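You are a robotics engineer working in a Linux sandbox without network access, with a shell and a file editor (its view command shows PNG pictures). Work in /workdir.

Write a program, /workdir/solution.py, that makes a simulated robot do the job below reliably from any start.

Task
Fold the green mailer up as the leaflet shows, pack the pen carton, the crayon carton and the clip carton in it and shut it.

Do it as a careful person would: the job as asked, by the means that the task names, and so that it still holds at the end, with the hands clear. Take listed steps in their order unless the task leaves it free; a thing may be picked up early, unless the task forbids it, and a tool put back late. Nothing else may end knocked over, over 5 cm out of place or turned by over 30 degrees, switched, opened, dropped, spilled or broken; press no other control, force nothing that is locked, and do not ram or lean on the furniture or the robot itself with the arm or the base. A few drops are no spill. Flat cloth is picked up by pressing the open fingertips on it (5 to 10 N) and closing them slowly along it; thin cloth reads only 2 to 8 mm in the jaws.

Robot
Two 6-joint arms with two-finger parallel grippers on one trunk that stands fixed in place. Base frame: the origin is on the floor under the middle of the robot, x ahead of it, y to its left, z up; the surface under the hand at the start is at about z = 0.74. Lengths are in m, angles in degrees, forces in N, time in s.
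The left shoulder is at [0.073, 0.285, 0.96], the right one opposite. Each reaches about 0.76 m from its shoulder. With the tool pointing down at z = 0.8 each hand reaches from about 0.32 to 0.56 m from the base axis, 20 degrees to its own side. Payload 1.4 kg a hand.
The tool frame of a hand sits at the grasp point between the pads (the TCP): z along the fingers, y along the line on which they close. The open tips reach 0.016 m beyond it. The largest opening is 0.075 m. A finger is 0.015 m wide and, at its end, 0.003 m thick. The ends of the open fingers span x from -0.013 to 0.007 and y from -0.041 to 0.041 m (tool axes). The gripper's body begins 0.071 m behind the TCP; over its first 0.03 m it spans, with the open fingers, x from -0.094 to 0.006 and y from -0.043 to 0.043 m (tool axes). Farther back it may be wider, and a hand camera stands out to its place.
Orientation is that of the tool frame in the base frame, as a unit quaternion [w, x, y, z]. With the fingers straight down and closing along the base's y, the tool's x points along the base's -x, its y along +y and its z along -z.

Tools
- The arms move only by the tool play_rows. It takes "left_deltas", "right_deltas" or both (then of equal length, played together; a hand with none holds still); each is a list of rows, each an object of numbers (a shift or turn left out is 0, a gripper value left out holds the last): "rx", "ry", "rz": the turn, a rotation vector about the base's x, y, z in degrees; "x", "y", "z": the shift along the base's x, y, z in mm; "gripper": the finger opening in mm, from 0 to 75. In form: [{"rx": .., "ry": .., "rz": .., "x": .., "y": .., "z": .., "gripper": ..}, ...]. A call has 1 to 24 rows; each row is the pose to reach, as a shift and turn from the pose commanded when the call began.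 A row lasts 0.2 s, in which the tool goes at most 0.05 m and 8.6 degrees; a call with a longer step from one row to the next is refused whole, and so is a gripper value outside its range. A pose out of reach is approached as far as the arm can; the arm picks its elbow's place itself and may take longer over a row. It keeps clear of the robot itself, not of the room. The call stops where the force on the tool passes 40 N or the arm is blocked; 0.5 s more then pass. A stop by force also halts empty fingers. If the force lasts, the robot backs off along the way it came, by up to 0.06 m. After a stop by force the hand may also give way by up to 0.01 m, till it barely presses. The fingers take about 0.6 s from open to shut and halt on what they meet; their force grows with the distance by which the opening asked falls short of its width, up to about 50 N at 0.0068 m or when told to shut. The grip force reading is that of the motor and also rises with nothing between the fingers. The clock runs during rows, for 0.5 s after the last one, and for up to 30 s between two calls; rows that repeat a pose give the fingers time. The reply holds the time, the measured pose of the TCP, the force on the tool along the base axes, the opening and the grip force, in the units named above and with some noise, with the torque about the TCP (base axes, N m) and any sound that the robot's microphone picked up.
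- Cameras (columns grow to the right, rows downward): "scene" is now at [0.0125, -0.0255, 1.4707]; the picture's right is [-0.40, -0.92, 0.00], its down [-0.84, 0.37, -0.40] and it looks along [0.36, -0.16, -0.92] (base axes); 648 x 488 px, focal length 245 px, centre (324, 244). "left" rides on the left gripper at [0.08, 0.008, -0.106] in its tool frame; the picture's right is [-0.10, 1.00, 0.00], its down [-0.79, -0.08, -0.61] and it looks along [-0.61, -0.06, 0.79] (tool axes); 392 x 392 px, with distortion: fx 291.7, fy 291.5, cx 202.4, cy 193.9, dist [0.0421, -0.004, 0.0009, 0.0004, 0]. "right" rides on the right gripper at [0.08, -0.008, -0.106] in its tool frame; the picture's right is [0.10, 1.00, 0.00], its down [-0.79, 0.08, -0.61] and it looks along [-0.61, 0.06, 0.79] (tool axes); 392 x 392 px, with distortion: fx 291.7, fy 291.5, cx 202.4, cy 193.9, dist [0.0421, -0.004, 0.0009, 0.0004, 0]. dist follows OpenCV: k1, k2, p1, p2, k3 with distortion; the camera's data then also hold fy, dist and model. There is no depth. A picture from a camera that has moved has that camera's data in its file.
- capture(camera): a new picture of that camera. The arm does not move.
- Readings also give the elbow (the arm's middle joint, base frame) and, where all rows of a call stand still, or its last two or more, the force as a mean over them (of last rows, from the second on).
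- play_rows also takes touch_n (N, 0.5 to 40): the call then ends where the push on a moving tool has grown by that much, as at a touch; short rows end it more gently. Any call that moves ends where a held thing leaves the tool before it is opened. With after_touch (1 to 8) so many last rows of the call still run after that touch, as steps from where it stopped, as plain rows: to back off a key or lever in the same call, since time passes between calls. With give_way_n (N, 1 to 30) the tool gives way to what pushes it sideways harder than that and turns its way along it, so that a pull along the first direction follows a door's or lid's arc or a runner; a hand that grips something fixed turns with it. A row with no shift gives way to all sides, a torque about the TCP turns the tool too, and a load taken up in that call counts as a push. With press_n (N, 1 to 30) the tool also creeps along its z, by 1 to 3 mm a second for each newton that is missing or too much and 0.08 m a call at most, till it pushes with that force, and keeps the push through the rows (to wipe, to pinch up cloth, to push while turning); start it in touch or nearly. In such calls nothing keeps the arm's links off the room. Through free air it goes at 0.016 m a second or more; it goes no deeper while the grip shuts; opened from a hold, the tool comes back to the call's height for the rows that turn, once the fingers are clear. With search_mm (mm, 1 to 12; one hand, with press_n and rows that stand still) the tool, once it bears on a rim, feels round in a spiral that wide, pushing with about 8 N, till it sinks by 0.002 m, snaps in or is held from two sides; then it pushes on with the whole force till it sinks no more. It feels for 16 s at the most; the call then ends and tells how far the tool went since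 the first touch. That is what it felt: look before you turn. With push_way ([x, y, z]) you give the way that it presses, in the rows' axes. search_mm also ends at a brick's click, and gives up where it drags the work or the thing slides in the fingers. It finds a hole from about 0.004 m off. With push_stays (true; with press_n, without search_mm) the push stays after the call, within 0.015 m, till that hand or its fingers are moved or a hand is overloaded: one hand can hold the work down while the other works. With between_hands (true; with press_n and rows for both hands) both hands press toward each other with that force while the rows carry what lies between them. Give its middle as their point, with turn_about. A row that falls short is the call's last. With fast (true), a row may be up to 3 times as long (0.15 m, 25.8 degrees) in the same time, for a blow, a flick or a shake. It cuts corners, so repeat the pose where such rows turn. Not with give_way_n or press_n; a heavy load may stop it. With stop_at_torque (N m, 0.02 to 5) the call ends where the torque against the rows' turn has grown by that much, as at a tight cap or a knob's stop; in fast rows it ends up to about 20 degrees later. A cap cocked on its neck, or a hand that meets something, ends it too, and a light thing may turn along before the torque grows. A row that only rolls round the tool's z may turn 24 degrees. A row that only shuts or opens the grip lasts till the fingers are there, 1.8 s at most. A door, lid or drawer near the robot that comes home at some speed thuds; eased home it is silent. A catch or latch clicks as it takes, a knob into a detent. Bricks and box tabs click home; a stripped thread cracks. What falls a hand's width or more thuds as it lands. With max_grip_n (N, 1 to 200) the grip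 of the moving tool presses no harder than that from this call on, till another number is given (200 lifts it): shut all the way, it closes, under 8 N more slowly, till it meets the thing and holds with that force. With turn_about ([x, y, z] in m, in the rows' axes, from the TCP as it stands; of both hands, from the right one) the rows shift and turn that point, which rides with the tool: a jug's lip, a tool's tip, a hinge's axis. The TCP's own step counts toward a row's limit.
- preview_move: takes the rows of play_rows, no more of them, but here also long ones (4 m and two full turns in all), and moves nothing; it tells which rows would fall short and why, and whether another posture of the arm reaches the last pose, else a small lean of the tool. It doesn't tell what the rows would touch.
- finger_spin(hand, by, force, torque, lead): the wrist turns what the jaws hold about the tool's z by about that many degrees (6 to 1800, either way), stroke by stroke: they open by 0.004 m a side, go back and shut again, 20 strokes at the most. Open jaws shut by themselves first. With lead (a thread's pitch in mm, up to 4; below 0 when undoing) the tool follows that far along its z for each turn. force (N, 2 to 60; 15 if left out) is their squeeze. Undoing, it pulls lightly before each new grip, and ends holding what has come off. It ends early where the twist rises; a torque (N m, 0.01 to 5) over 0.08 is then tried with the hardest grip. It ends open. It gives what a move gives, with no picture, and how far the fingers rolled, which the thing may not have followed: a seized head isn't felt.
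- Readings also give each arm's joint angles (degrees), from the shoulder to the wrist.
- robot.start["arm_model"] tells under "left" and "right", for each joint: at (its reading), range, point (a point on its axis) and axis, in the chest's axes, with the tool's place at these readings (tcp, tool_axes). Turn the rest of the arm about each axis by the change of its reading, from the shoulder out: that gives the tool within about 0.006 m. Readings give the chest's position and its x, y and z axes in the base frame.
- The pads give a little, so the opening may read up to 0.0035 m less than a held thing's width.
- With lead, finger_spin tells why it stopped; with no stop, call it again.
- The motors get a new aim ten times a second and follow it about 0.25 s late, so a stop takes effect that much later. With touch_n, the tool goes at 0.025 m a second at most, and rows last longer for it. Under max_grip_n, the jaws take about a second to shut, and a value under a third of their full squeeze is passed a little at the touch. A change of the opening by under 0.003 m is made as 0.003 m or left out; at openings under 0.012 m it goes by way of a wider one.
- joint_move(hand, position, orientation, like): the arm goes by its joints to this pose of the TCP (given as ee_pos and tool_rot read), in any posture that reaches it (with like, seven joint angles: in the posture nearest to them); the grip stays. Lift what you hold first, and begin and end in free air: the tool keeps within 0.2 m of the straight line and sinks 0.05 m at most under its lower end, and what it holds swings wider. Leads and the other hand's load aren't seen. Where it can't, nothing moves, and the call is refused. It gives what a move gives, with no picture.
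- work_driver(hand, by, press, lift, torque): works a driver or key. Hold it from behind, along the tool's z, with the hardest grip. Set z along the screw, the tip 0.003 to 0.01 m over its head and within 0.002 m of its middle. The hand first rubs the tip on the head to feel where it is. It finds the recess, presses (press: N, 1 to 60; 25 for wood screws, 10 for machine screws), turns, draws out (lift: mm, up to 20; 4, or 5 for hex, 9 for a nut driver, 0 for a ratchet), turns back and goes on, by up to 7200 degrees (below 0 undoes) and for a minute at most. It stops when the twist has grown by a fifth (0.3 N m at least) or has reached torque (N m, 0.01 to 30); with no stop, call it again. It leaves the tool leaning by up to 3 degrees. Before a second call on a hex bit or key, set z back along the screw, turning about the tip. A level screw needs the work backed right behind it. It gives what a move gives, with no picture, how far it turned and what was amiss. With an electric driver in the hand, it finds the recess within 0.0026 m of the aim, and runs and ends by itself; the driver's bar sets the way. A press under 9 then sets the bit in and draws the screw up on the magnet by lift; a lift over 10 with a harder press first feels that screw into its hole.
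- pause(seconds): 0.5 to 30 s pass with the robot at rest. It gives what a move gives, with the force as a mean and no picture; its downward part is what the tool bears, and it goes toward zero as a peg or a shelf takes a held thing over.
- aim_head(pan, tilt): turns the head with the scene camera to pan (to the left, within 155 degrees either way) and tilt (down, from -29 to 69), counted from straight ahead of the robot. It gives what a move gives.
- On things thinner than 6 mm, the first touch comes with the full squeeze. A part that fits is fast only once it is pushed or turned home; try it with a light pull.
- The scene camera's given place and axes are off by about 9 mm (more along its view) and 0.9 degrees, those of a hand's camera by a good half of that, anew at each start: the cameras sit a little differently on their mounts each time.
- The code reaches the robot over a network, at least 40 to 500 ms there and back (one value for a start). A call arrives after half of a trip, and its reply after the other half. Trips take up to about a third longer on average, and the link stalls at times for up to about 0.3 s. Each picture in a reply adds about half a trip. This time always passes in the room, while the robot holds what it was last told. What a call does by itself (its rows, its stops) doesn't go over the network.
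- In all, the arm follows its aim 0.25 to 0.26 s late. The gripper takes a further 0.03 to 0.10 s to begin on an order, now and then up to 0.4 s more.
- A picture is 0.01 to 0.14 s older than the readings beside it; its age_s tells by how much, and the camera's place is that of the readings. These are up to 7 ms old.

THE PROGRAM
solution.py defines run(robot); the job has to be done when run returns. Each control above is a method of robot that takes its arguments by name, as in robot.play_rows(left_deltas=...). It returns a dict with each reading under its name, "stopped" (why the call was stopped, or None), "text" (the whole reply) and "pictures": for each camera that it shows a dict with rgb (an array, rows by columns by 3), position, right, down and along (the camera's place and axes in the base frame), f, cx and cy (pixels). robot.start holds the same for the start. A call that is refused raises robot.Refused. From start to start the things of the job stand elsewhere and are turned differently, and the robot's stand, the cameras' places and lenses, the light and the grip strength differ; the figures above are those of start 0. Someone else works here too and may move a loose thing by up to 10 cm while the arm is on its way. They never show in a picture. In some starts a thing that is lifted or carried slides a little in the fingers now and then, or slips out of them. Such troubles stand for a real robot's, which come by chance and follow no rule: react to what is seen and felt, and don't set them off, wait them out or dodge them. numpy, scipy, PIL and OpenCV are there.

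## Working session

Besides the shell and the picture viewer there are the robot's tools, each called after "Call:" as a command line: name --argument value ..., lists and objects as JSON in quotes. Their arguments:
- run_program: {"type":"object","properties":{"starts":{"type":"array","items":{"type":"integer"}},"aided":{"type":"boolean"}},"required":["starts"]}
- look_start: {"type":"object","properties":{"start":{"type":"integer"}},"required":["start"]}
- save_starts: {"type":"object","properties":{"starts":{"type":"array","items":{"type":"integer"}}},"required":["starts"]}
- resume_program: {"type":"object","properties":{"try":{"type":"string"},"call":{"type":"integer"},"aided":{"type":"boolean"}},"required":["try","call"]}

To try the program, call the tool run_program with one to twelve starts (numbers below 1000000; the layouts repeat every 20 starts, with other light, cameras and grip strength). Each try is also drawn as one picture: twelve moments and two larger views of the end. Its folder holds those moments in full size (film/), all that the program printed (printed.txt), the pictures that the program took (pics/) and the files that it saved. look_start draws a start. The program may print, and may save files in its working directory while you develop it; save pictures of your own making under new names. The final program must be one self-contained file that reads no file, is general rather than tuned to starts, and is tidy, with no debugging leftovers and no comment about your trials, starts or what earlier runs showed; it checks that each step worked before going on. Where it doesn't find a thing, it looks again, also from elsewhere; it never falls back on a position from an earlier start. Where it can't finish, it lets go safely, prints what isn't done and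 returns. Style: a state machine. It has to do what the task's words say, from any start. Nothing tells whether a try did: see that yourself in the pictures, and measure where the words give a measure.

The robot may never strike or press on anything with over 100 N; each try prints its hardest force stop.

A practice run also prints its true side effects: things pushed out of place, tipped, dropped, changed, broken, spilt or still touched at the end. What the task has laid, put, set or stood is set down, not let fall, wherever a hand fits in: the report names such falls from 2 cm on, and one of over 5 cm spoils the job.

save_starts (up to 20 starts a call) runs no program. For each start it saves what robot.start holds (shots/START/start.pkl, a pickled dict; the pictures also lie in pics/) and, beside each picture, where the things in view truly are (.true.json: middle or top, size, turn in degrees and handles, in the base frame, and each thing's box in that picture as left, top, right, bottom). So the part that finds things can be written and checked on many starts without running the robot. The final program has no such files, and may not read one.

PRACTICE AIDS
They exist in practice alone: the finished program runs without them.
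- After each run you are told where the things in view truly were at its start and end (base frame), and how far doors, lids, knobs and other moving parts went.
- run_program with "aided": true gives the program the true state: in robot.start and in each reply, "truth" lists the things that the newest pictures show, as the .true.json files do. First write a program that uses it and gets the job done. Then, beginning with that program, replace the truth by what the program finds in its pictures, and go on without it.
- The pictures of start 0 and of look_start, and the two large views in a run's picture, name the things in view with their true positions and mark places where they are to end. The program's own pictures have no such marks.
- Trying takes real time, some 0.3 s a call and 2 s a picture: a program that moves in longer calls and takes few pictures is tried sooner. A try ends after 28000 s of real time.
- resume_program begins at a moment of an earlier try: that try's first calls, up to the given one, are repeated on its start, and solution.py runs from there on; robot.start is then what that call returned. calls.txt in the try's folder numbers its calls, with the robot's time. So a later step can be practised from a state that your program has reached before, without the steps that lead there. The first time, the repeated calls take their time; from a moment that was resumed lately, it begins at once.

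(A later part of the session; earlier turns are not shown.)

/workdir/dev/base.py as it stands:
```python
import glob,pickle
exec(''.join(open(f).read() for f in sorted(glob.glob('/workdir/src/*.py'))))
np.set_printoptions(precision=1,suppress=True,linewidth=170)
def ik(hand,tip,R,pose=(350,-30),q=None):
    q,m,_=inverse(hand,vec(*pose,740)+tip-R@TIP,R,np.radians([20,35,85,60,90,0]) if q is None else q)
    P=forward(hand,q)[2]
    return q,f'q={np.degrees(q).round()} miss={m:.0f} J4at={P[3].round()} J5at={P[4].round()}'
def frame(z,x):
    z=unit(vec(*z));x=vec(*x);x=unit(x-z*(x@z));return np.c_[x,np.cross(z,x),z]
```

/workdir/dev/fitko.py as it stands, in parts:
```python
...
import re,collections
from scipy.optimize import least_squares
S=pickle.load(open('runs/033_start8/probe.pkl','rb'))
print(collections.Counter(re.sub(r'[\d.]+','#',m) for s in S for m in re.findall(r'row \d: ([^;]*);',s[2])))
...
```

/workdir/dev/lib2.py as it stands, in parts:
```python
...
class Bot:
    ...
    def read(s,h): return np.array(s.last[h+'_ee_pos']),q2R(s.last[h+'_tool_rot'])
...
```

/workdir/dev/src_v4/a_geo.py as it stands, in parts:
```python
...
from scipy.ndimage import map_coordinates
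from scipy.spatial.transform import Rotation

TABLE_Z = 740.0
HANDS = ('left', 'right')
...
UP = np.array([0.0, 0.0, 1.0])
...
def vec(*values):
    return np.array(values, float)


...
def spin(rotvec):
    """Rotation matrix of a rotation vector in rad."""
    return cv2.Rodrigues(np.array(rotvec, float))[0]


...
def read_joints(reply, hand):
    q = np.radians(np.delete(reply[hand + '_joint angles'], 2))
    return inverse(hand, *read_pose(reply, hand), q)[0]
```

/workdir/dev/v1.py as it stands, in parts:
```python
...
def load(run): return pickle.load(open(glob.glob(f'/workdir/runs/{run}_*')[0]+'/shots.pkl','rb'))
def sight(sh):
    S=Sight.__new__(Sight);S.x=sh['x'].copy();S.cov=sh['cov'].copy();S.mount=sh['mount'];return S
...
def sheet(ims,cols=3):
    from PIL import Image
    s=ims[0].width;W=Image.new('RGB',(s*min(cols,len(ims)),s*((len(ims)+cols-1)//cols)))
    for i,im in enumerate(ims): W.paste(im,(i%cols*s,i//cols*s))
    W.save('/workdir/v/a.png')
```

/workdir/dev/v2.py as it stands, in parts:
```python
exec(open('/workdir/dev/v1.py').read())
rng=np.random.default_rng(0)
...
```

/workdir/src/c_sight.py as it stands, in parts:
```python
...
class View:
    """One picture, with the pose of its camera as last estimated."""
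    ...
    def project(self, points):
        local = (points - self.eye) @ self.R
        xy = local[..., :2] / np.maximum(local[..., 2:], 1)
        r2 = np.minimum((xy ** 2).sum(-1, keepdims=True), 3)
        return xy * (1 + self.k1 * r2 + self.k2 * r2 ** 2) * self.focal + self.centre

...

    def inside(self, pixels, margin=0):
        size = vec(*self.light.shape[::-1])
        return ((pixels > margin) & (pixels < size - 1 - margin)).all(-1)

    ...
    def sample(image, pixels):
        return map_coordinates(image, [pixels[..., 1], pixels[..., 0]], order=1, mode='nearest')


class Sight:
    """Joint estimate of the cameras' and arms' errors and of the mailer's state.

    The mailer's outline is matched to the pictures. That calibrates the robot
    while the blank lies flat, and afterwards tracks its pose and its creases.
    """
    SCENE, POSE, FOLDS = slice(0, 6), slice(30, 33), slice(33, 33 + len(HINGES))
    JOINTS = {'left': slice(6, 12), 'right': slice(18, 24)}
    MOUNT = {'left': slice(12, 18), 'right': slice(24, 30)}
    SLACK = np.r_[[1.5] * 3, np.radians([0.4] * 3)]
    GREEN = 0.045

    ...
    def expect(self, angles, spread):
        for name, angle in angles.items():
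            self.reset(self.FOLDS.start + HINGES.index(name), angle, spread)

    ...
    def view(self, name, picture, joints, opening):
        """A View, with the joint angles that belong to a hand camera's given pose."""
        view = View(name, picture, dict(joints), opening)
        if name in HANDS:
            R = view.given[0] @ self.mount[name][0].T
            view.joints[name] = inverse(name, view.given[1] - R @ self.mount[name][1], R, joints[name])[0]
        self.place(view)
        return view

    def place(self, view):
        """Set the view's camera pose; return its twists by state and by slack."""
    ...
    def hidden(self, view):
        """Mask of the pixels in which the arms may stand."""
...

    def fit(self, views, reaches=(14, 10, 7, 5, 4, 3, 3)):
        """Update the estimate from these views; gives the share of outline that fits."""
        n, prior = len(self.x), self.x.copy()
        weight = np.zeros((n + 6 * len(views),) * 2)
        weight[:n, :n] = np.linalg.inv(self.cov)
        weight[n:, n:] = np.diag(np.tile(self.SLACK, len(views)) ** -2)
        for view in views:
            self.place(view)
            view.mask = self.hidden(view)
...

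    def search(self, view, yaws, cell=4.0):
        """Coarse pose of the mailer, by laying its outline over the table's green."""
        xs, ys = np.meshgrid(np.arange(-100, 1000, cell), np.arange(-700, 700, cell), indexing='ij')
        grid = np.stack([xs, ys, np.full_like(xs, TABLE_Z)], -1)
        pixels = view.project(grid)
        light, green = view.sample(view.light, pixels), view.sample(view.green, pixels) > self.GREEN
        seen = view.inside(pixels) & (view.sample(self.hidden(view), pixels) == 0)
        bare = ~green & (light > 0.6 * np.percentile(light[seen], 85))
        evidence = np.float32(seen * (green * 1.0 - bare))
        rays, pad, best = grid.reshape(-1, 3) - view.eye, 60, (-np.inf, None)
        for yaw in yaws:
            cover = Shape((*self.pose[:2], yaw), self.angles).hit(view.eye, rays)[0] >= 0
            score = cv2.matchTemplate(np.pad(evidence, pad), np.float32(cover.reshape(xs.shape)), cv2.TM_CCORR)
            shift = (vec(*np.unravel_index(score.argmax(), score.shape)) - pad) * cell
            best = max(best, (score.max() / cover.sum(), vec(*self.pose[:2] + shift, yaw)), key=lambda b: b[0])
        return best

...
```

```bash
cd /workdir; cp -r src dev/src_v5; python3 - <<'E'
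import re
s=open('src/c_sight.py').read()
s=s.replace('''    def search(self, view, yaws, cell=4.0):''','''    def best_fit(self, views, guesses, spread):
        """Fit from each guess of hinge angles, and keep the one that explains the views best."""
        before, results = (self.x, self.cov), []
        for guess in guesses:
            self.x, self.cov = before[0].copy(), before[1].copy()
            for view in views:
                view.slack = np.zeros(6)
            self.expect(guess, spread)
            share = self.fit(views)
            results.append((1.6 * self.fitting.sum() - 0.6 * self.sought.sum(), share, self.x, self.cov))
        _, share, self.x, self.cov = max(results, key=lambda result: result[0])
        return share

    def search(self, view, yaws, cell=4.0):''')
s=s.replace("reaches=(14, 10, 7, 5, 4, 3, 3)","reaches=(20, 14, 10, 7, 5, 4, 3, 3)")
s=s.replace('''        self.place(view)
        return view
''','''        self.place(view)
        view.mask = self.hidden(view)
        return view
''')
s=s.replace("(view.sample(self.hidden(view), pixels) == 0)","(view.sample(view.mask, pixels) == 0)")
s+='''

CARTONS = {'pen': (150, 45, 16), 'crayon': (95, 52, 16), 'clip': (62, 40, 18)}


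def carton_colour(view, name):
    """Mask of the pixels in this carton's colour: blue, orange or red."""
    r, g, b = view.rgb.transpose(2, 0, 1)
    masks = {'pen': (g < 0.58 * b) & (r < 0.55 * b) & (b > 30),
             'crayon': (g > 0.33 * r) & (g < 0.66 * r) & (b < 0.38 * r) & (g - b > 0.15 * r) & (r > 45),
             'clip': (g < 0.36 * r) & (b < 0.4 * r) & (g - b < 0.15 * r) & (r > 40)}
    return masks[name]


class Carton:
    """A carton that lies on a face: its middle, the heading of its length, and its size as it lies."""

    def __init__(self, centre, heading, size):
        self.centre, self.heading, self.size = centre, heading, vec(*size)

    def corners(self):
        signs = np.array([(i, j, k) for i in (-1, 1) for j in (-1, 1) for k in (-1, 1)])
        return self.centre + (signs * self.size / 2) @ spin(UP * self.heading).T


def fit_carton(view, pixels, size, level):
    """Lay a box of this size over the hull of these pixels; gives the Carton and its misfit in mm."""
    height = TABLE_Z + level + size[2] / 2
    ground = view.meet(pixels, height)[:, :2]
    (x, y), (a, b), angle = cv2.minAreaRect(np.float32(ground))
    heading = np.radians(angle + 90 * (b > a))
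    turns = np.arange(24) * np.pi / 12
    along = np.diff(view.project(vec([x, y, height], [x + np.cos(heading), y + np.sin(heading), height])), axis=0)[0]
    turns += np.arctan2(along[1], along[0])
    ways = np.c_[np.cos(turns), np.sin(turns)]
    ends = pixels[np.argmax(pixels @ ways.T, 0)]
    open_to_view = view.inside(ends + 2 * ways, 1) & (view.sample(view.mask, ends + 2 * ways) == 0)
    if open_to_view.sum() < 15:
        return None, np.inf
    ways, extent = ways[open_to_view], (ends * ways).sum(1)[open_to_view]
    mm = np.linalg.norm(vec(x, y, height) - view.eye) / view.focal[0]

    def misses(p):
        outline = view.project(Carton(vec(p[0], p[1], height), p[2], size).corners())
        return np.r_[(outline @ ways.T).max(0) - extent - p[3], 4 * (p[3] - 1)]
    best = least_squares(misses, [x, y, heading, 1], loss='soft_l1', x_scale=[1, 1, 0.02, 0.3])
    return Carton(vec(*best.x[:2], height), best.x[2], size), mm * np.sqrt(np.mean(best.fun ** 2))


def find_carton(view, name, level=0):
    """The carton of this name, lying this high over the table, or None."""
    length, width, height = CARTONS[name]
    rows, cols = np.nonzero(carton_colour(view, name))
    pixels = np.c_[cols, rows].astype(float)
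    ground = view.meet(pixels, TABLE_Z + level + height / 2)[:, :2]
    near = (np.abs(ground - (480, 0)) < (400, 750)).all(1)
    pixels, cells = pixels[near], np.int32((ground[near] - (80, -750)) / 4)
    plan = np.zeros((201, 376), np.uint8)
    plan[cells[:, 0], cells[:, 1]] = 1
    labels = cv2.connectedComponents(cv2.dilate(plan, np.ones((9, 9))))[1][cells[:, 0], cells[:, 1]]
    fits = [fit_carton(view, pixels[labels == label], size, level)
            for label in np.flatnonzero(np.bincount(labels) >= 25)
            for size in ((length, width, height), (length, height, width))]
    carton, misfit = min(fits, key=lambda fit: fit[1], default=(None, np.inf))
    view.misfit = misfit
    return carton if misfit < 4 else None
'''
s=s.replace('''    def inside(self, pixels, margin=0):''','''    def meet(self, pixels, height):
        """Where the rays through these pixels come down to this height."""
        rays = self.rays(pixels)
        return self.eye + rays * ((height - self.eye[2]) / np.minimum(rays[..., 2:], -1e-3))

    def inside(self, pixels, margin=0):''')
open('src/c_sight.py','w').write(s)
s=open('src/a_geo.py').read()
s=s.replace("from scipy.spatial","from scipy.optimize import least_squares\nfrom scipy.spatial")
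open('src/a_geo.py','w').write(s)
E
cat > dev/v3.py <<'E'
exec(open('/workdir/dev/v1.py').read())
import json
def tr(things,name):
    for t in things or []:
        if t['name']==name+' carton': return vec(t['centre'][0]*1000,t['centre'][1]*1000,t['yaw'])
def rep(v,things):
    o=''
    for n in CARTONS:
        c=find_carton(v,n);t=tr(things,n)
        if c is None: o+=f' {n[:2]}:-({v.misfit:.0f})' if t is not None else '';continue
        if t is None: o+=f' {n[:2]}:FALSE{c.centre.round()}';continue
        o+=f' {n[:2]}:{c.centre[0]-t[0]:.0f},{c.centre[1]-t[1]:.0f},{(np.degrees(c.heading)-t[2]+90)%180-90:.0f}({v.misfit:.1f}){"EDGE" if c.size[2]>20 else ""}'
    return o
if __name__=='__main__':
  for s in range(20):
    st=pickle.load(open(f'/workdir/shots/{s}/start.pkl','rb'));S=Sight(st);j={h:read_joints(st,h) for h in HANDS}
    print(s,end='')
    for c in ('scene','left','right'):
        v=S.view(c,st['pictures'][c],j,75);print(' |',rep(v,json.load(open(f'/workdir/shots/{s}/pics/000_{c}.true.json'))['things']),end='')
    print()
  for sh in load('020')+load('094')[:4]:
    S=sight(load('094')[0]);print(sh['n'],sh['name'],rep(S.view(sh['name'],sh['pic'],sh['joints'],75),sh['truth']))
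E
python3 dev/v3.py
```

```text
0 |  pe:-(9) cr:-(6) cl:-(inf) |  pe:-(inf) cr:-6,-27,3(1.9) cl:-(inf) |  pe:-(inf) cr:-(inf) cl:-(inf)
1 |  pe:-(inf) cr:5,-5,1(1.9) cl:7,4,-2(2.2) |  pe:-(21) cr:6,-26,-2(1.8) cl:-(inf) |  pe:-(inf) cr:-(inf) cl:-(inf)
2 |  pe:-(22) cr:3,-10,3(4.0) cl:-(7) |  pe:-(18) cr:-(4) cl:-(inf) |  pe:-(inf) cr:-(inf) cl:-(inf)
3 |  pe:-(inf) cr:-(5) cl:1,9,-1(3.2) |  pe:-(9) cr:-(inf) cl:-(inf) |  pe:-(inf) cr:-(inf) cl:-(inf)
4 |  pe:-(29) cr:-(10) cl:-(inf) |  pe:-(22) cr:-13,0,-1(2.7) cl:-(inf) |  pe:-(inf) cr:-(inf) cl:-(inf)
5 |  pe:-(inf) cr:-(5) cl:-(6) |  pe:-(inf) cr:-(inf) cl:-(inf) |  pe:-(inf) cr:-(inf) cl:-(inf)
6 |  pe:-(inf) cr:-(5) cl:-(4) |  pe:-(inf) cr:-(inf) cl:-(inf) |  pe:-(inf) cr:-(inf) cl:-(inf)
7 |  pe:4,9,2(2.1) cr:-(6) cl:-(inf) |  pe:-(30) cr:-(15) cl:-(inf) |  pe:-(inf) cr:-(inf) cl:-(inf)
8 |  pe:-8,6,-2(2.4)EDGE cr:0,12,3(3.3) cl:-(5) |  pe:-(inf) cr:-(8) cl:-(inf) |  pe:-(inf) cr:-(inf) cl:-(inf)
9 |  pe:22,26,1(1.3) cr:13,22,2(2.1) cl:-(6) |  pe:-(inf) cr:-(inf) cl:-(inf) |  pe:-(inf) cr:-(inf) cl:-(7)
10 |  pe:-(inf) cr:-(7) cl:-(7) |  pe:-(5) cr:-(6) cl:-(inf) |  pe:-(inf) cr:-(inf) cl:-(inf)
11 |  pe:-(inf) cr:-4,7,2(3.9) cl:-2,5,1(3.0) |  pe:14,-0,-6(1.2) cr:20,11,-4(1.1) cl:-(inf) |  pe:-(inf) cr:-(inf) cl:-(inf)
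12 |  pe:-(35) cr:-7,6,-0(4.0) cl:-1,4,-2(2.6) |  pe:-(24) cr:10,-28,-1(1.8) cl:-(inf) |  pe:-(inf) cr:-(inf) cl:-(inf)
13 |  pe:-(inf) cr:-(6) cl:-14,12,-2(3.7) |  pe:-(inf) cr:9,-8,0(2.0) cl:-(inf) |  pe:-(inf) cr:-(inf) cl:-(inf)
14 |  pe:-(inf) cr:-7,10,3(3.7) cl:-(7) |  pe:-(inf) cr:-(inf) cl:-(inf) |  pe:-(inf) cr:-(inf) cl:-(inf)
15 |  pe:-(inf) cr:-(inf) cl:-(7) |  pe:1,-7,4(1.3) cr:-(8) cl:-(inf) |  pe:-(inf) cr:-(inf) cl:-(inf)
16 |  pe:-(inf) cr:31,-10,-1(1.2) cl:17,-24,-1(2.3) |  pe:-(5) cr:-(7) cl:-(inf) |  pe:-(inf) cr:-(inf) cl:-(inf)
17 |  pe:-(inf) cr:-(12) cl:-(inf) |  pe:-(inf) cr:-(inf) cl:-(inf) |  pe:-(inf) cr:-(inf) cl:-(inf)
18 |  pe:6,-15,-1(1.3) cr:5,-12,-2(1.9) cl:-7,-15,1(3.2) |  pe:-(inf) cr:-(inf) cl:-(inf) |  pe:-(inf) cr:-(inf) cl:-(inf)
19 |  pe:-(inf) cr:-(4) cl:-1,-8,-0(2.8) |  pe:-(inf) cr:-(inf) cl:-(inf) |  pe:-(4) cr:-(inf) cl:-(inf)
3 scene  pe:-15,19,3(2.8) cr:-20,12,5(3.7) cl:-(6)
5 left  pe:-(9) cr:-(inf) cl:-(inf)
6 right  pe:-(inf) cr:-(inf) cl:-(inf)
8 left  pe:-(inf) cr:-(inf) cl:-(inf)
9 right  pe:-(inf) cr:-(inf) cl:-(inf)
11 left  pe:-(inf) cr:-(inf) cl:-(inf)
12 right  pe:-(inf) cr:-(inf) cl:-(inf)
14 left  pe:-(inf) cr:-(inf) cl:-(10)
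15 right  pe:-12,26,-2(2.7) cr:-18,18,1(1.9) cl:-(inf)
17 left  pe:-(inf) cr:-(inf) cl:-(inf)
18 right  pe:-(inf) cr:-(inf) cl:-(inf)
21 left  pe:-(inf) cr:-(inf) cl:-(inf)
22 right  pe:-(inf) cr:-(inf) cl:-(inf)
24 left  pe:-(inf) cr:-(inf) cl:-(7)
25 right  pe:-(inf) cr:-(6) cl:-(inf)
27 scene  pe:-15,19,3(2.8) cr:-(17) cl:-(7)
31 scene  pe:-(inf) cr:-(inf) cl:-(5)
32 right  cl:-(inf)
34 right  cl:-(inf)
36 right  cl:-(inf)
38 scene  cl:-(inf)
39 right  cl:-(inf)
406 scene  pe:-12,19,2(2.9) cr:-(5) cl:-(inf)
407 left  pe:-(inf) cr:-(inf) cl:-(inf)
408 right  pe:-(11) cr:-(7) cl:-(inf)
413 scene  pe:-(inf) cr:-21,11,6(3.7) cl:-(inf)
```

```bash
cd /workdir; cat > dev/v4.py <<'E'
exec(open('/workdir/dev/v1.py').read())
import json
from PIL import Image
ims=[]
for s,c,n in((0,'scene','crayon'),(2,'scene','clip'),(5,'scene','crayon'),(9,'scene','clip'),(10,'scene','crayon'),(14,'scene','clip'),(8,'scene','pen'),(7,'scene','pen'),(10,'left','crayon'),(15,'left','pen'),(16,'left','pen'),(16,'left','crayon')):
    st=pickle.load(open(f'/workdir/shots/{s}/start.pkl','rb'));S=Sight(st);j={h:read_joints(st,h) for h in HANDS}
    v=S.view(c,st['pictures'][c],j,75)
    b=[t['box'] for t in json.load(open(f'/workdir/shots/{s}/pics/000_{c}.true.json'))['things'] if t['name']==n+' carton'][0]
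    cx,cy=(b[0]+b[2])//2,(b[1]+b[3])//2;r=max(b[2]-b[0],b[3]-b[1])//2+6
    im=Image.fromarray(st['pictures'][c]['rgb']).crop((cx-r,cy-r,cx+r,cy+r)).resize((290,290),Image.NEAREST)
    m=Image.fromarray(np.uint8(np.dstack([carton_colour(v,n)*255]*2+[v.mask*255]))).crop((cx-r,cy-r,cx+r,cy+r)).resize((290,290),Image.NEAREST)
    ims+=[im,m]
sheet(ims,6)
E
python3 dev/v4.py
```

```text
(no output)
```

View /workdir/v/a.png

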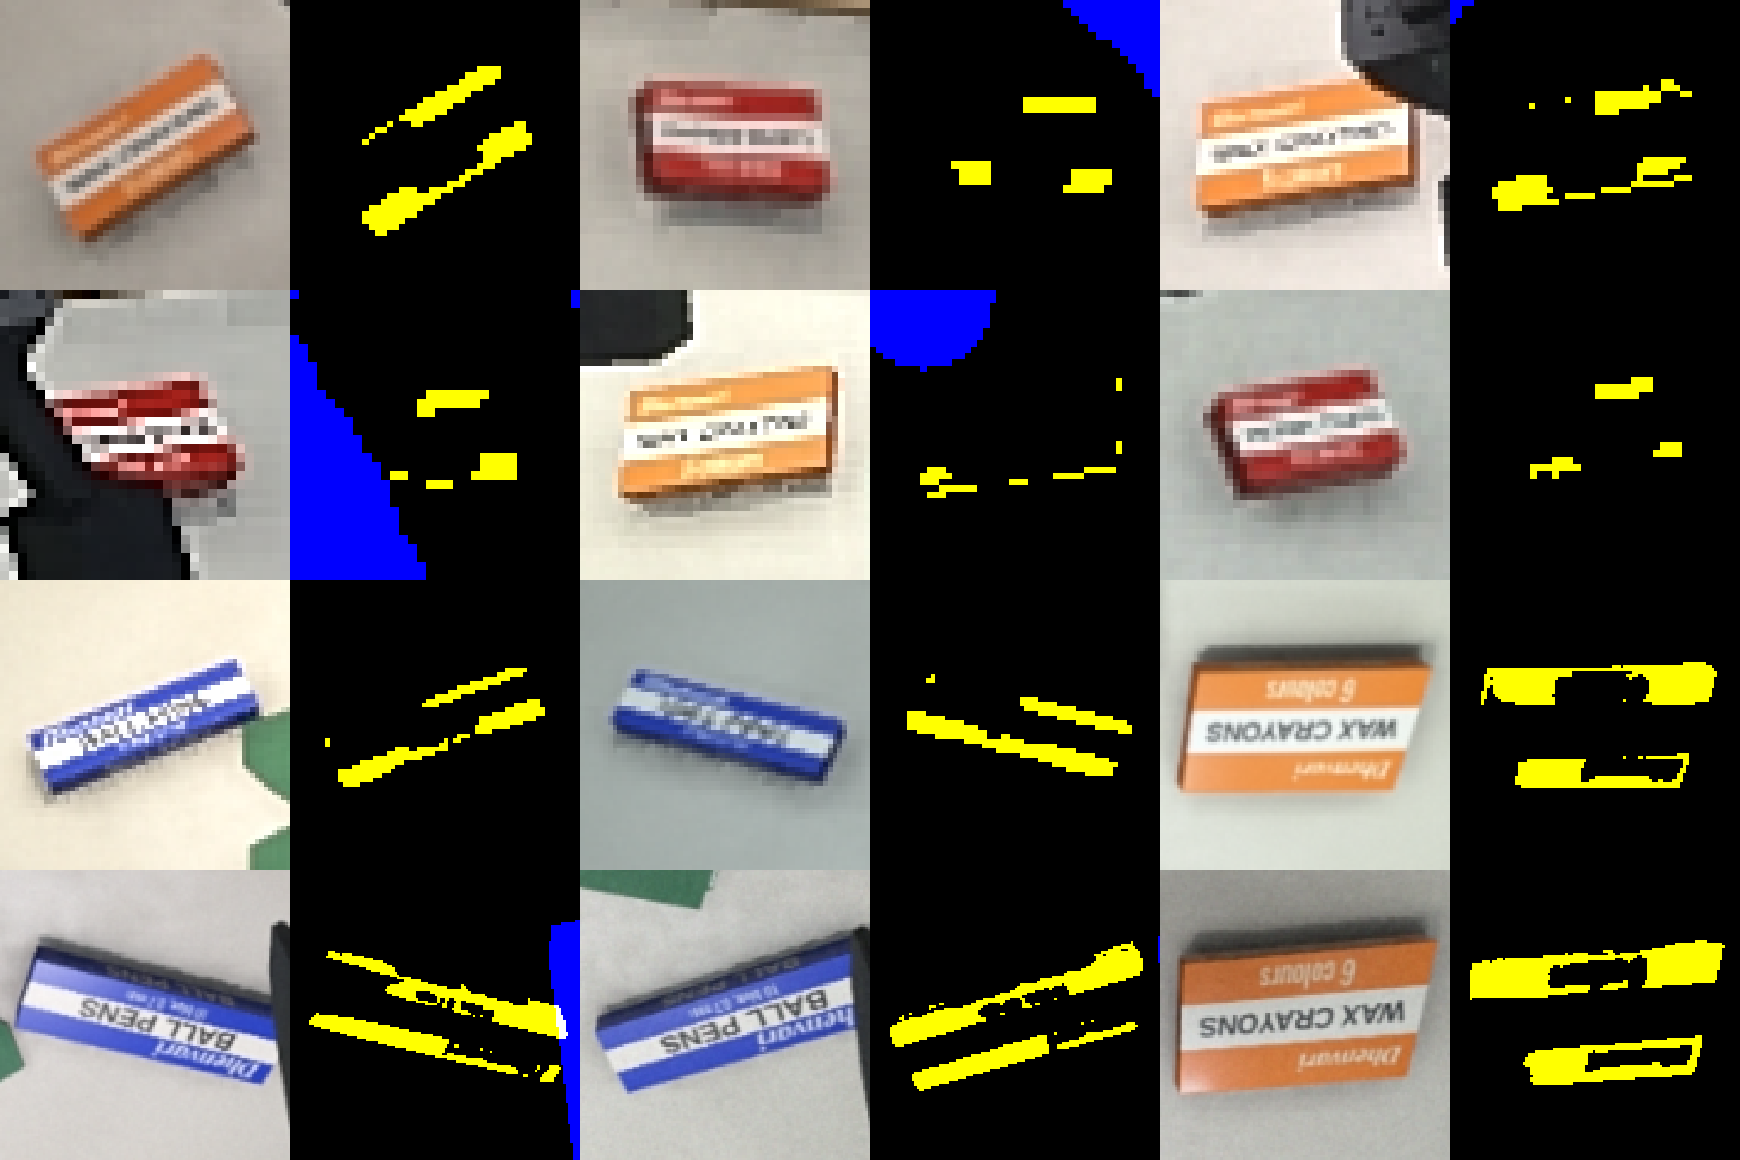

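```bash
cd /workdir; cat > dev/v5.py <<'E'
exec(open('/workdir/dev/v1.py').read())
import json,collections
D=collections.defaultdict(list)
def hs(rgb):
    light=rgb.min(2);white=np.median(rgb[(light>np.percentile(light,70))&(light<=np.percentile(light,92))],0)
    hsv=cv2.cvtColor(np.float32(rgb*white.mean()/white),cv2.COLOR_RGB2HSV);return hsv,white/white.mean()
for s in range(20):
    st=pickle.load(open(f'/workdir/shots/{s}/start.pkl','rb'))
    for c in ('scene','left','right'):
        v=View(c,st['pictures'][c]);hsv,w=hs(v.rgb);D['white'].append(np.r_[w*100,0])
        for t in json.load(open(f'/workdir/shots/{s}/pics/000_{c}.true.json'))['things']:
            if 'green' in t['name'] or 'box' not in t: continue
            b=t['box'];p=hsv[b[1]:b[3],b[0]:b[2]].reshape(-1,3);p=p[(p[:,1]>.33)&(p[:,2]>35)];h=(p[:,0]+40)%360-40
            p=p[(h<70)|(h>190)];h=(p[:,0]+40)%360-40
            if len(p)>40: D[t['name']+' '+c[0]].append(np.r_[np.percentile(h,[15,50,85]),100*np.percentile(p[:,1],[50,85])])
for k,v in sorted(D.items()): v=np.array(v);print(k,len(v),'min',v.min(0).round(),'med',np.median(v,0).round(),'max',v.max(0).round())
sh=load('094')[0];v=View('scene',sh['pic']);hsv,w=hs(v.rgb)
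for n,(x,y) in dict(env=(440,205),env2=(450,165),label=(425,178),shirt=(100,215),shirt2=(110,200),edge=(320,274),door=(600,60),cray=(225,254),clip=(452,236)).items(): print(n,hsv[y,x]*[1,100,1])
E
python3 dev/v5.py
```

```text
clip carton s 20 min [ 1.  1.  2. 50. 64.] med [ 2.  3.  4. 55. 71.] max [ 3.  4.  6. 63. 76.]
crayon carton l 17 min [19. 20. 22. 45. 57.] med [22. 25. 26. 65. 75.] max [24. 32. 33. 73. 82.]
crayon carton s 20 min [19. 22. 23. 51. 64.] med [21. 23. 24. 59. 71.] max [24. 28. 32. 64. 76.]
pen carton l 17 min [229. 230. 232.  51.  65.] med [231. 232. 233.  59.  71.] max [231. 232. 234.  69.  77.]
pen carton r 14 min [224. 227. 229.  51.  68.] med [229. 230. 231.  65.  76.] max [236. 240. 250.  73.  81.]
pen carton s 17 min [230. 232. 233.  45.  53.] med [232. 233. 235.  55.  68.] max [234. 236. 239.  60.  71.]
white 60 min [91. 98. 86.  0.] med [101. 101.  98.   0.] max [112. 112. 106.   0.]
yellow t-shirt l 2 min [41. 42. 44. 67. 70.] med [41. 43. 44. 68. 71.] max [41. 43. 44. 69. 72.]
yellow t-shirt s 2 min [38. 40. 41. 69. 73.] med [39. 41. 42. 69. 74.] max [40. 42. 43. 69. 74.]
env [ 31.6  35.2 222.9]
env2 [ 32.3  36.6 216.2]
label [208.1  51.  169.1]
shirt [ 43.1  70.  145.8]
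shirt2 [ 42.   69.  165.7]
edge [120.1  18.   47.4]
door [17.5 29.4 49.2]
cray [ 25.9  69.  233.5]
clip [320.9   5.7 208.2]
```

```bash
cd /workdir; python3 - <<'E'
s=open('src/c_sight.py').read()
a=s.index('def carton_colour');b=s.index('class Carton')
s=s[:a]+'''def carton_colour(view, name):
    """Mask of the pixels in this carton's colour, with the table's tint taken out."""
    pale = view.rgb.min(2)
    white = np.median(view.rgb[(pale >= np.percentile(pale, 70)) & (pale <= np.percentile(pale, 92))], 0) + 1
    hue, saturation, value = cv2.split(cv2.cvtColor(np.float32(view.rgb * white.mean() / white), cv2.COLOR_RGB2HSV))
    middle, width = CARTON_HUES[name]
    return (np.abs((hue - middle + 180) % 360 - 180) < width) & (saturation > 0.4) & (value > 32)


'''+s[b:]
s=s.replace("""'clip': (62, 40, 18)}
""","""'clip': (62, 40, 18)}
CARTON_HUES = {'pen': (233, 14), 'crayon': (22, 9), 'clip': (0, 11)}
""")
s=s.replace("4 * (p[3] - 1)]","2 * (p[3] - 0.8)]").replace("[x, y, heading, 1]","[x, y, heading, 0.8]")
open('src/c_sight.py','w').write(s)
E
python3 dev/v3.py | sed 's/ [a-z]*:-(inf)//g' | head -24
```

```text
0 |  pe:-(12) cr:3,-7,-0(1.2) cl:-3,-2,-4(1.4) |  cr:-6,-27,1(1.1) | 
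1 |  cr:6,-3,1(0.7) cl:7,4,-3(0.8) |  pe:-(14) cr:6,-26,-2(0.8) | 
2 |  pe:5,-7,2(1.9) cr:5,-8,2(1.0) cl:2,-7,-2(0.9) |  pe:-(12) cr:3,4,-4(0.7) | 
3 |  cr:-4,8,2(0.6) cl:1,9,-1(0.9) |  | 
4 |  pe:-(20) |  pe:-(14) cr:-13,1,-1(1.4) | 
5 |  cr:8,2,-1(1.5) cl:15,-10,-3(0.8) |  | 
6 |  cr:-13,2,-1(0.9) cl:-28,19,-4(1.4) |  | 
7 |  pe:3,10,1(1.2) cr:3,7,2(0.9) cl:9,11,-2(1.3) |  pe:-(17) cr:-2,6,4(1.3) | 
8 |  pe:-7,7,-2(1.2)EDGE cr:3,13,2(0.7) cl:0,1,2(1.3) |  cr:32,24,4(0.8) | 
9 |  pe:22,27,0(1.3) cr:16,23,2(1.1) cl:22,11,-5(1.8) |  | 
10 |  cr:2,3,-0(1.1) cl:3,16,-3(1.1) |  pe:-4,-10,-2(3.5) cr:5,2,-6(0.8) | 
11 |  cr:-3,9,1(0.9) cl:-2,5,-2(0.9) |  pe:14,-0,-6(0.9) | 
12 |  pe:-(21) cr:-6,7,0(0.9) cl:-1,3,-3(1.1) |  pe:-(16) cr:9,-29,-0(0.7) | 
13 |  cr:-0,-3,0(1.1) cl:-14,12,-3(1.5) |  cr:9,-8,0(0.9) | 
14 |  cr:-6,12,1(1.0) cl:4,7,-1(1.1) |  | 
15 |  cr:0,-4,2(0.8) cl:1,-17,-3(1.2) |  pe:1,-7,4(0.9) cr:-3,-13,1(1.7) | 
16 |  cr:31,-10,-1(0.6) cl:17,-24,-3(0.7) |  pe:15,-21,2(2.9) cr:10,-11,-2(1.1) | 
17 |  cr:-(5) cl:-2,2,-1(1.8) |  | 
18 |  pe:6,-15,-1(1.3) cr:6,-12,-2(0.9) cl:-7,-15,-3(1.0) |  | 
19 |  cr:8,-1,-2(1.0) cl:-2,-8,-2(0.7) |  | 
3 scene  pe:-14,20,2(1.8) cr:-19,12,4(0.9) cl:5,14,5(1.3)
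5 left 
6 right 
8 left 
```

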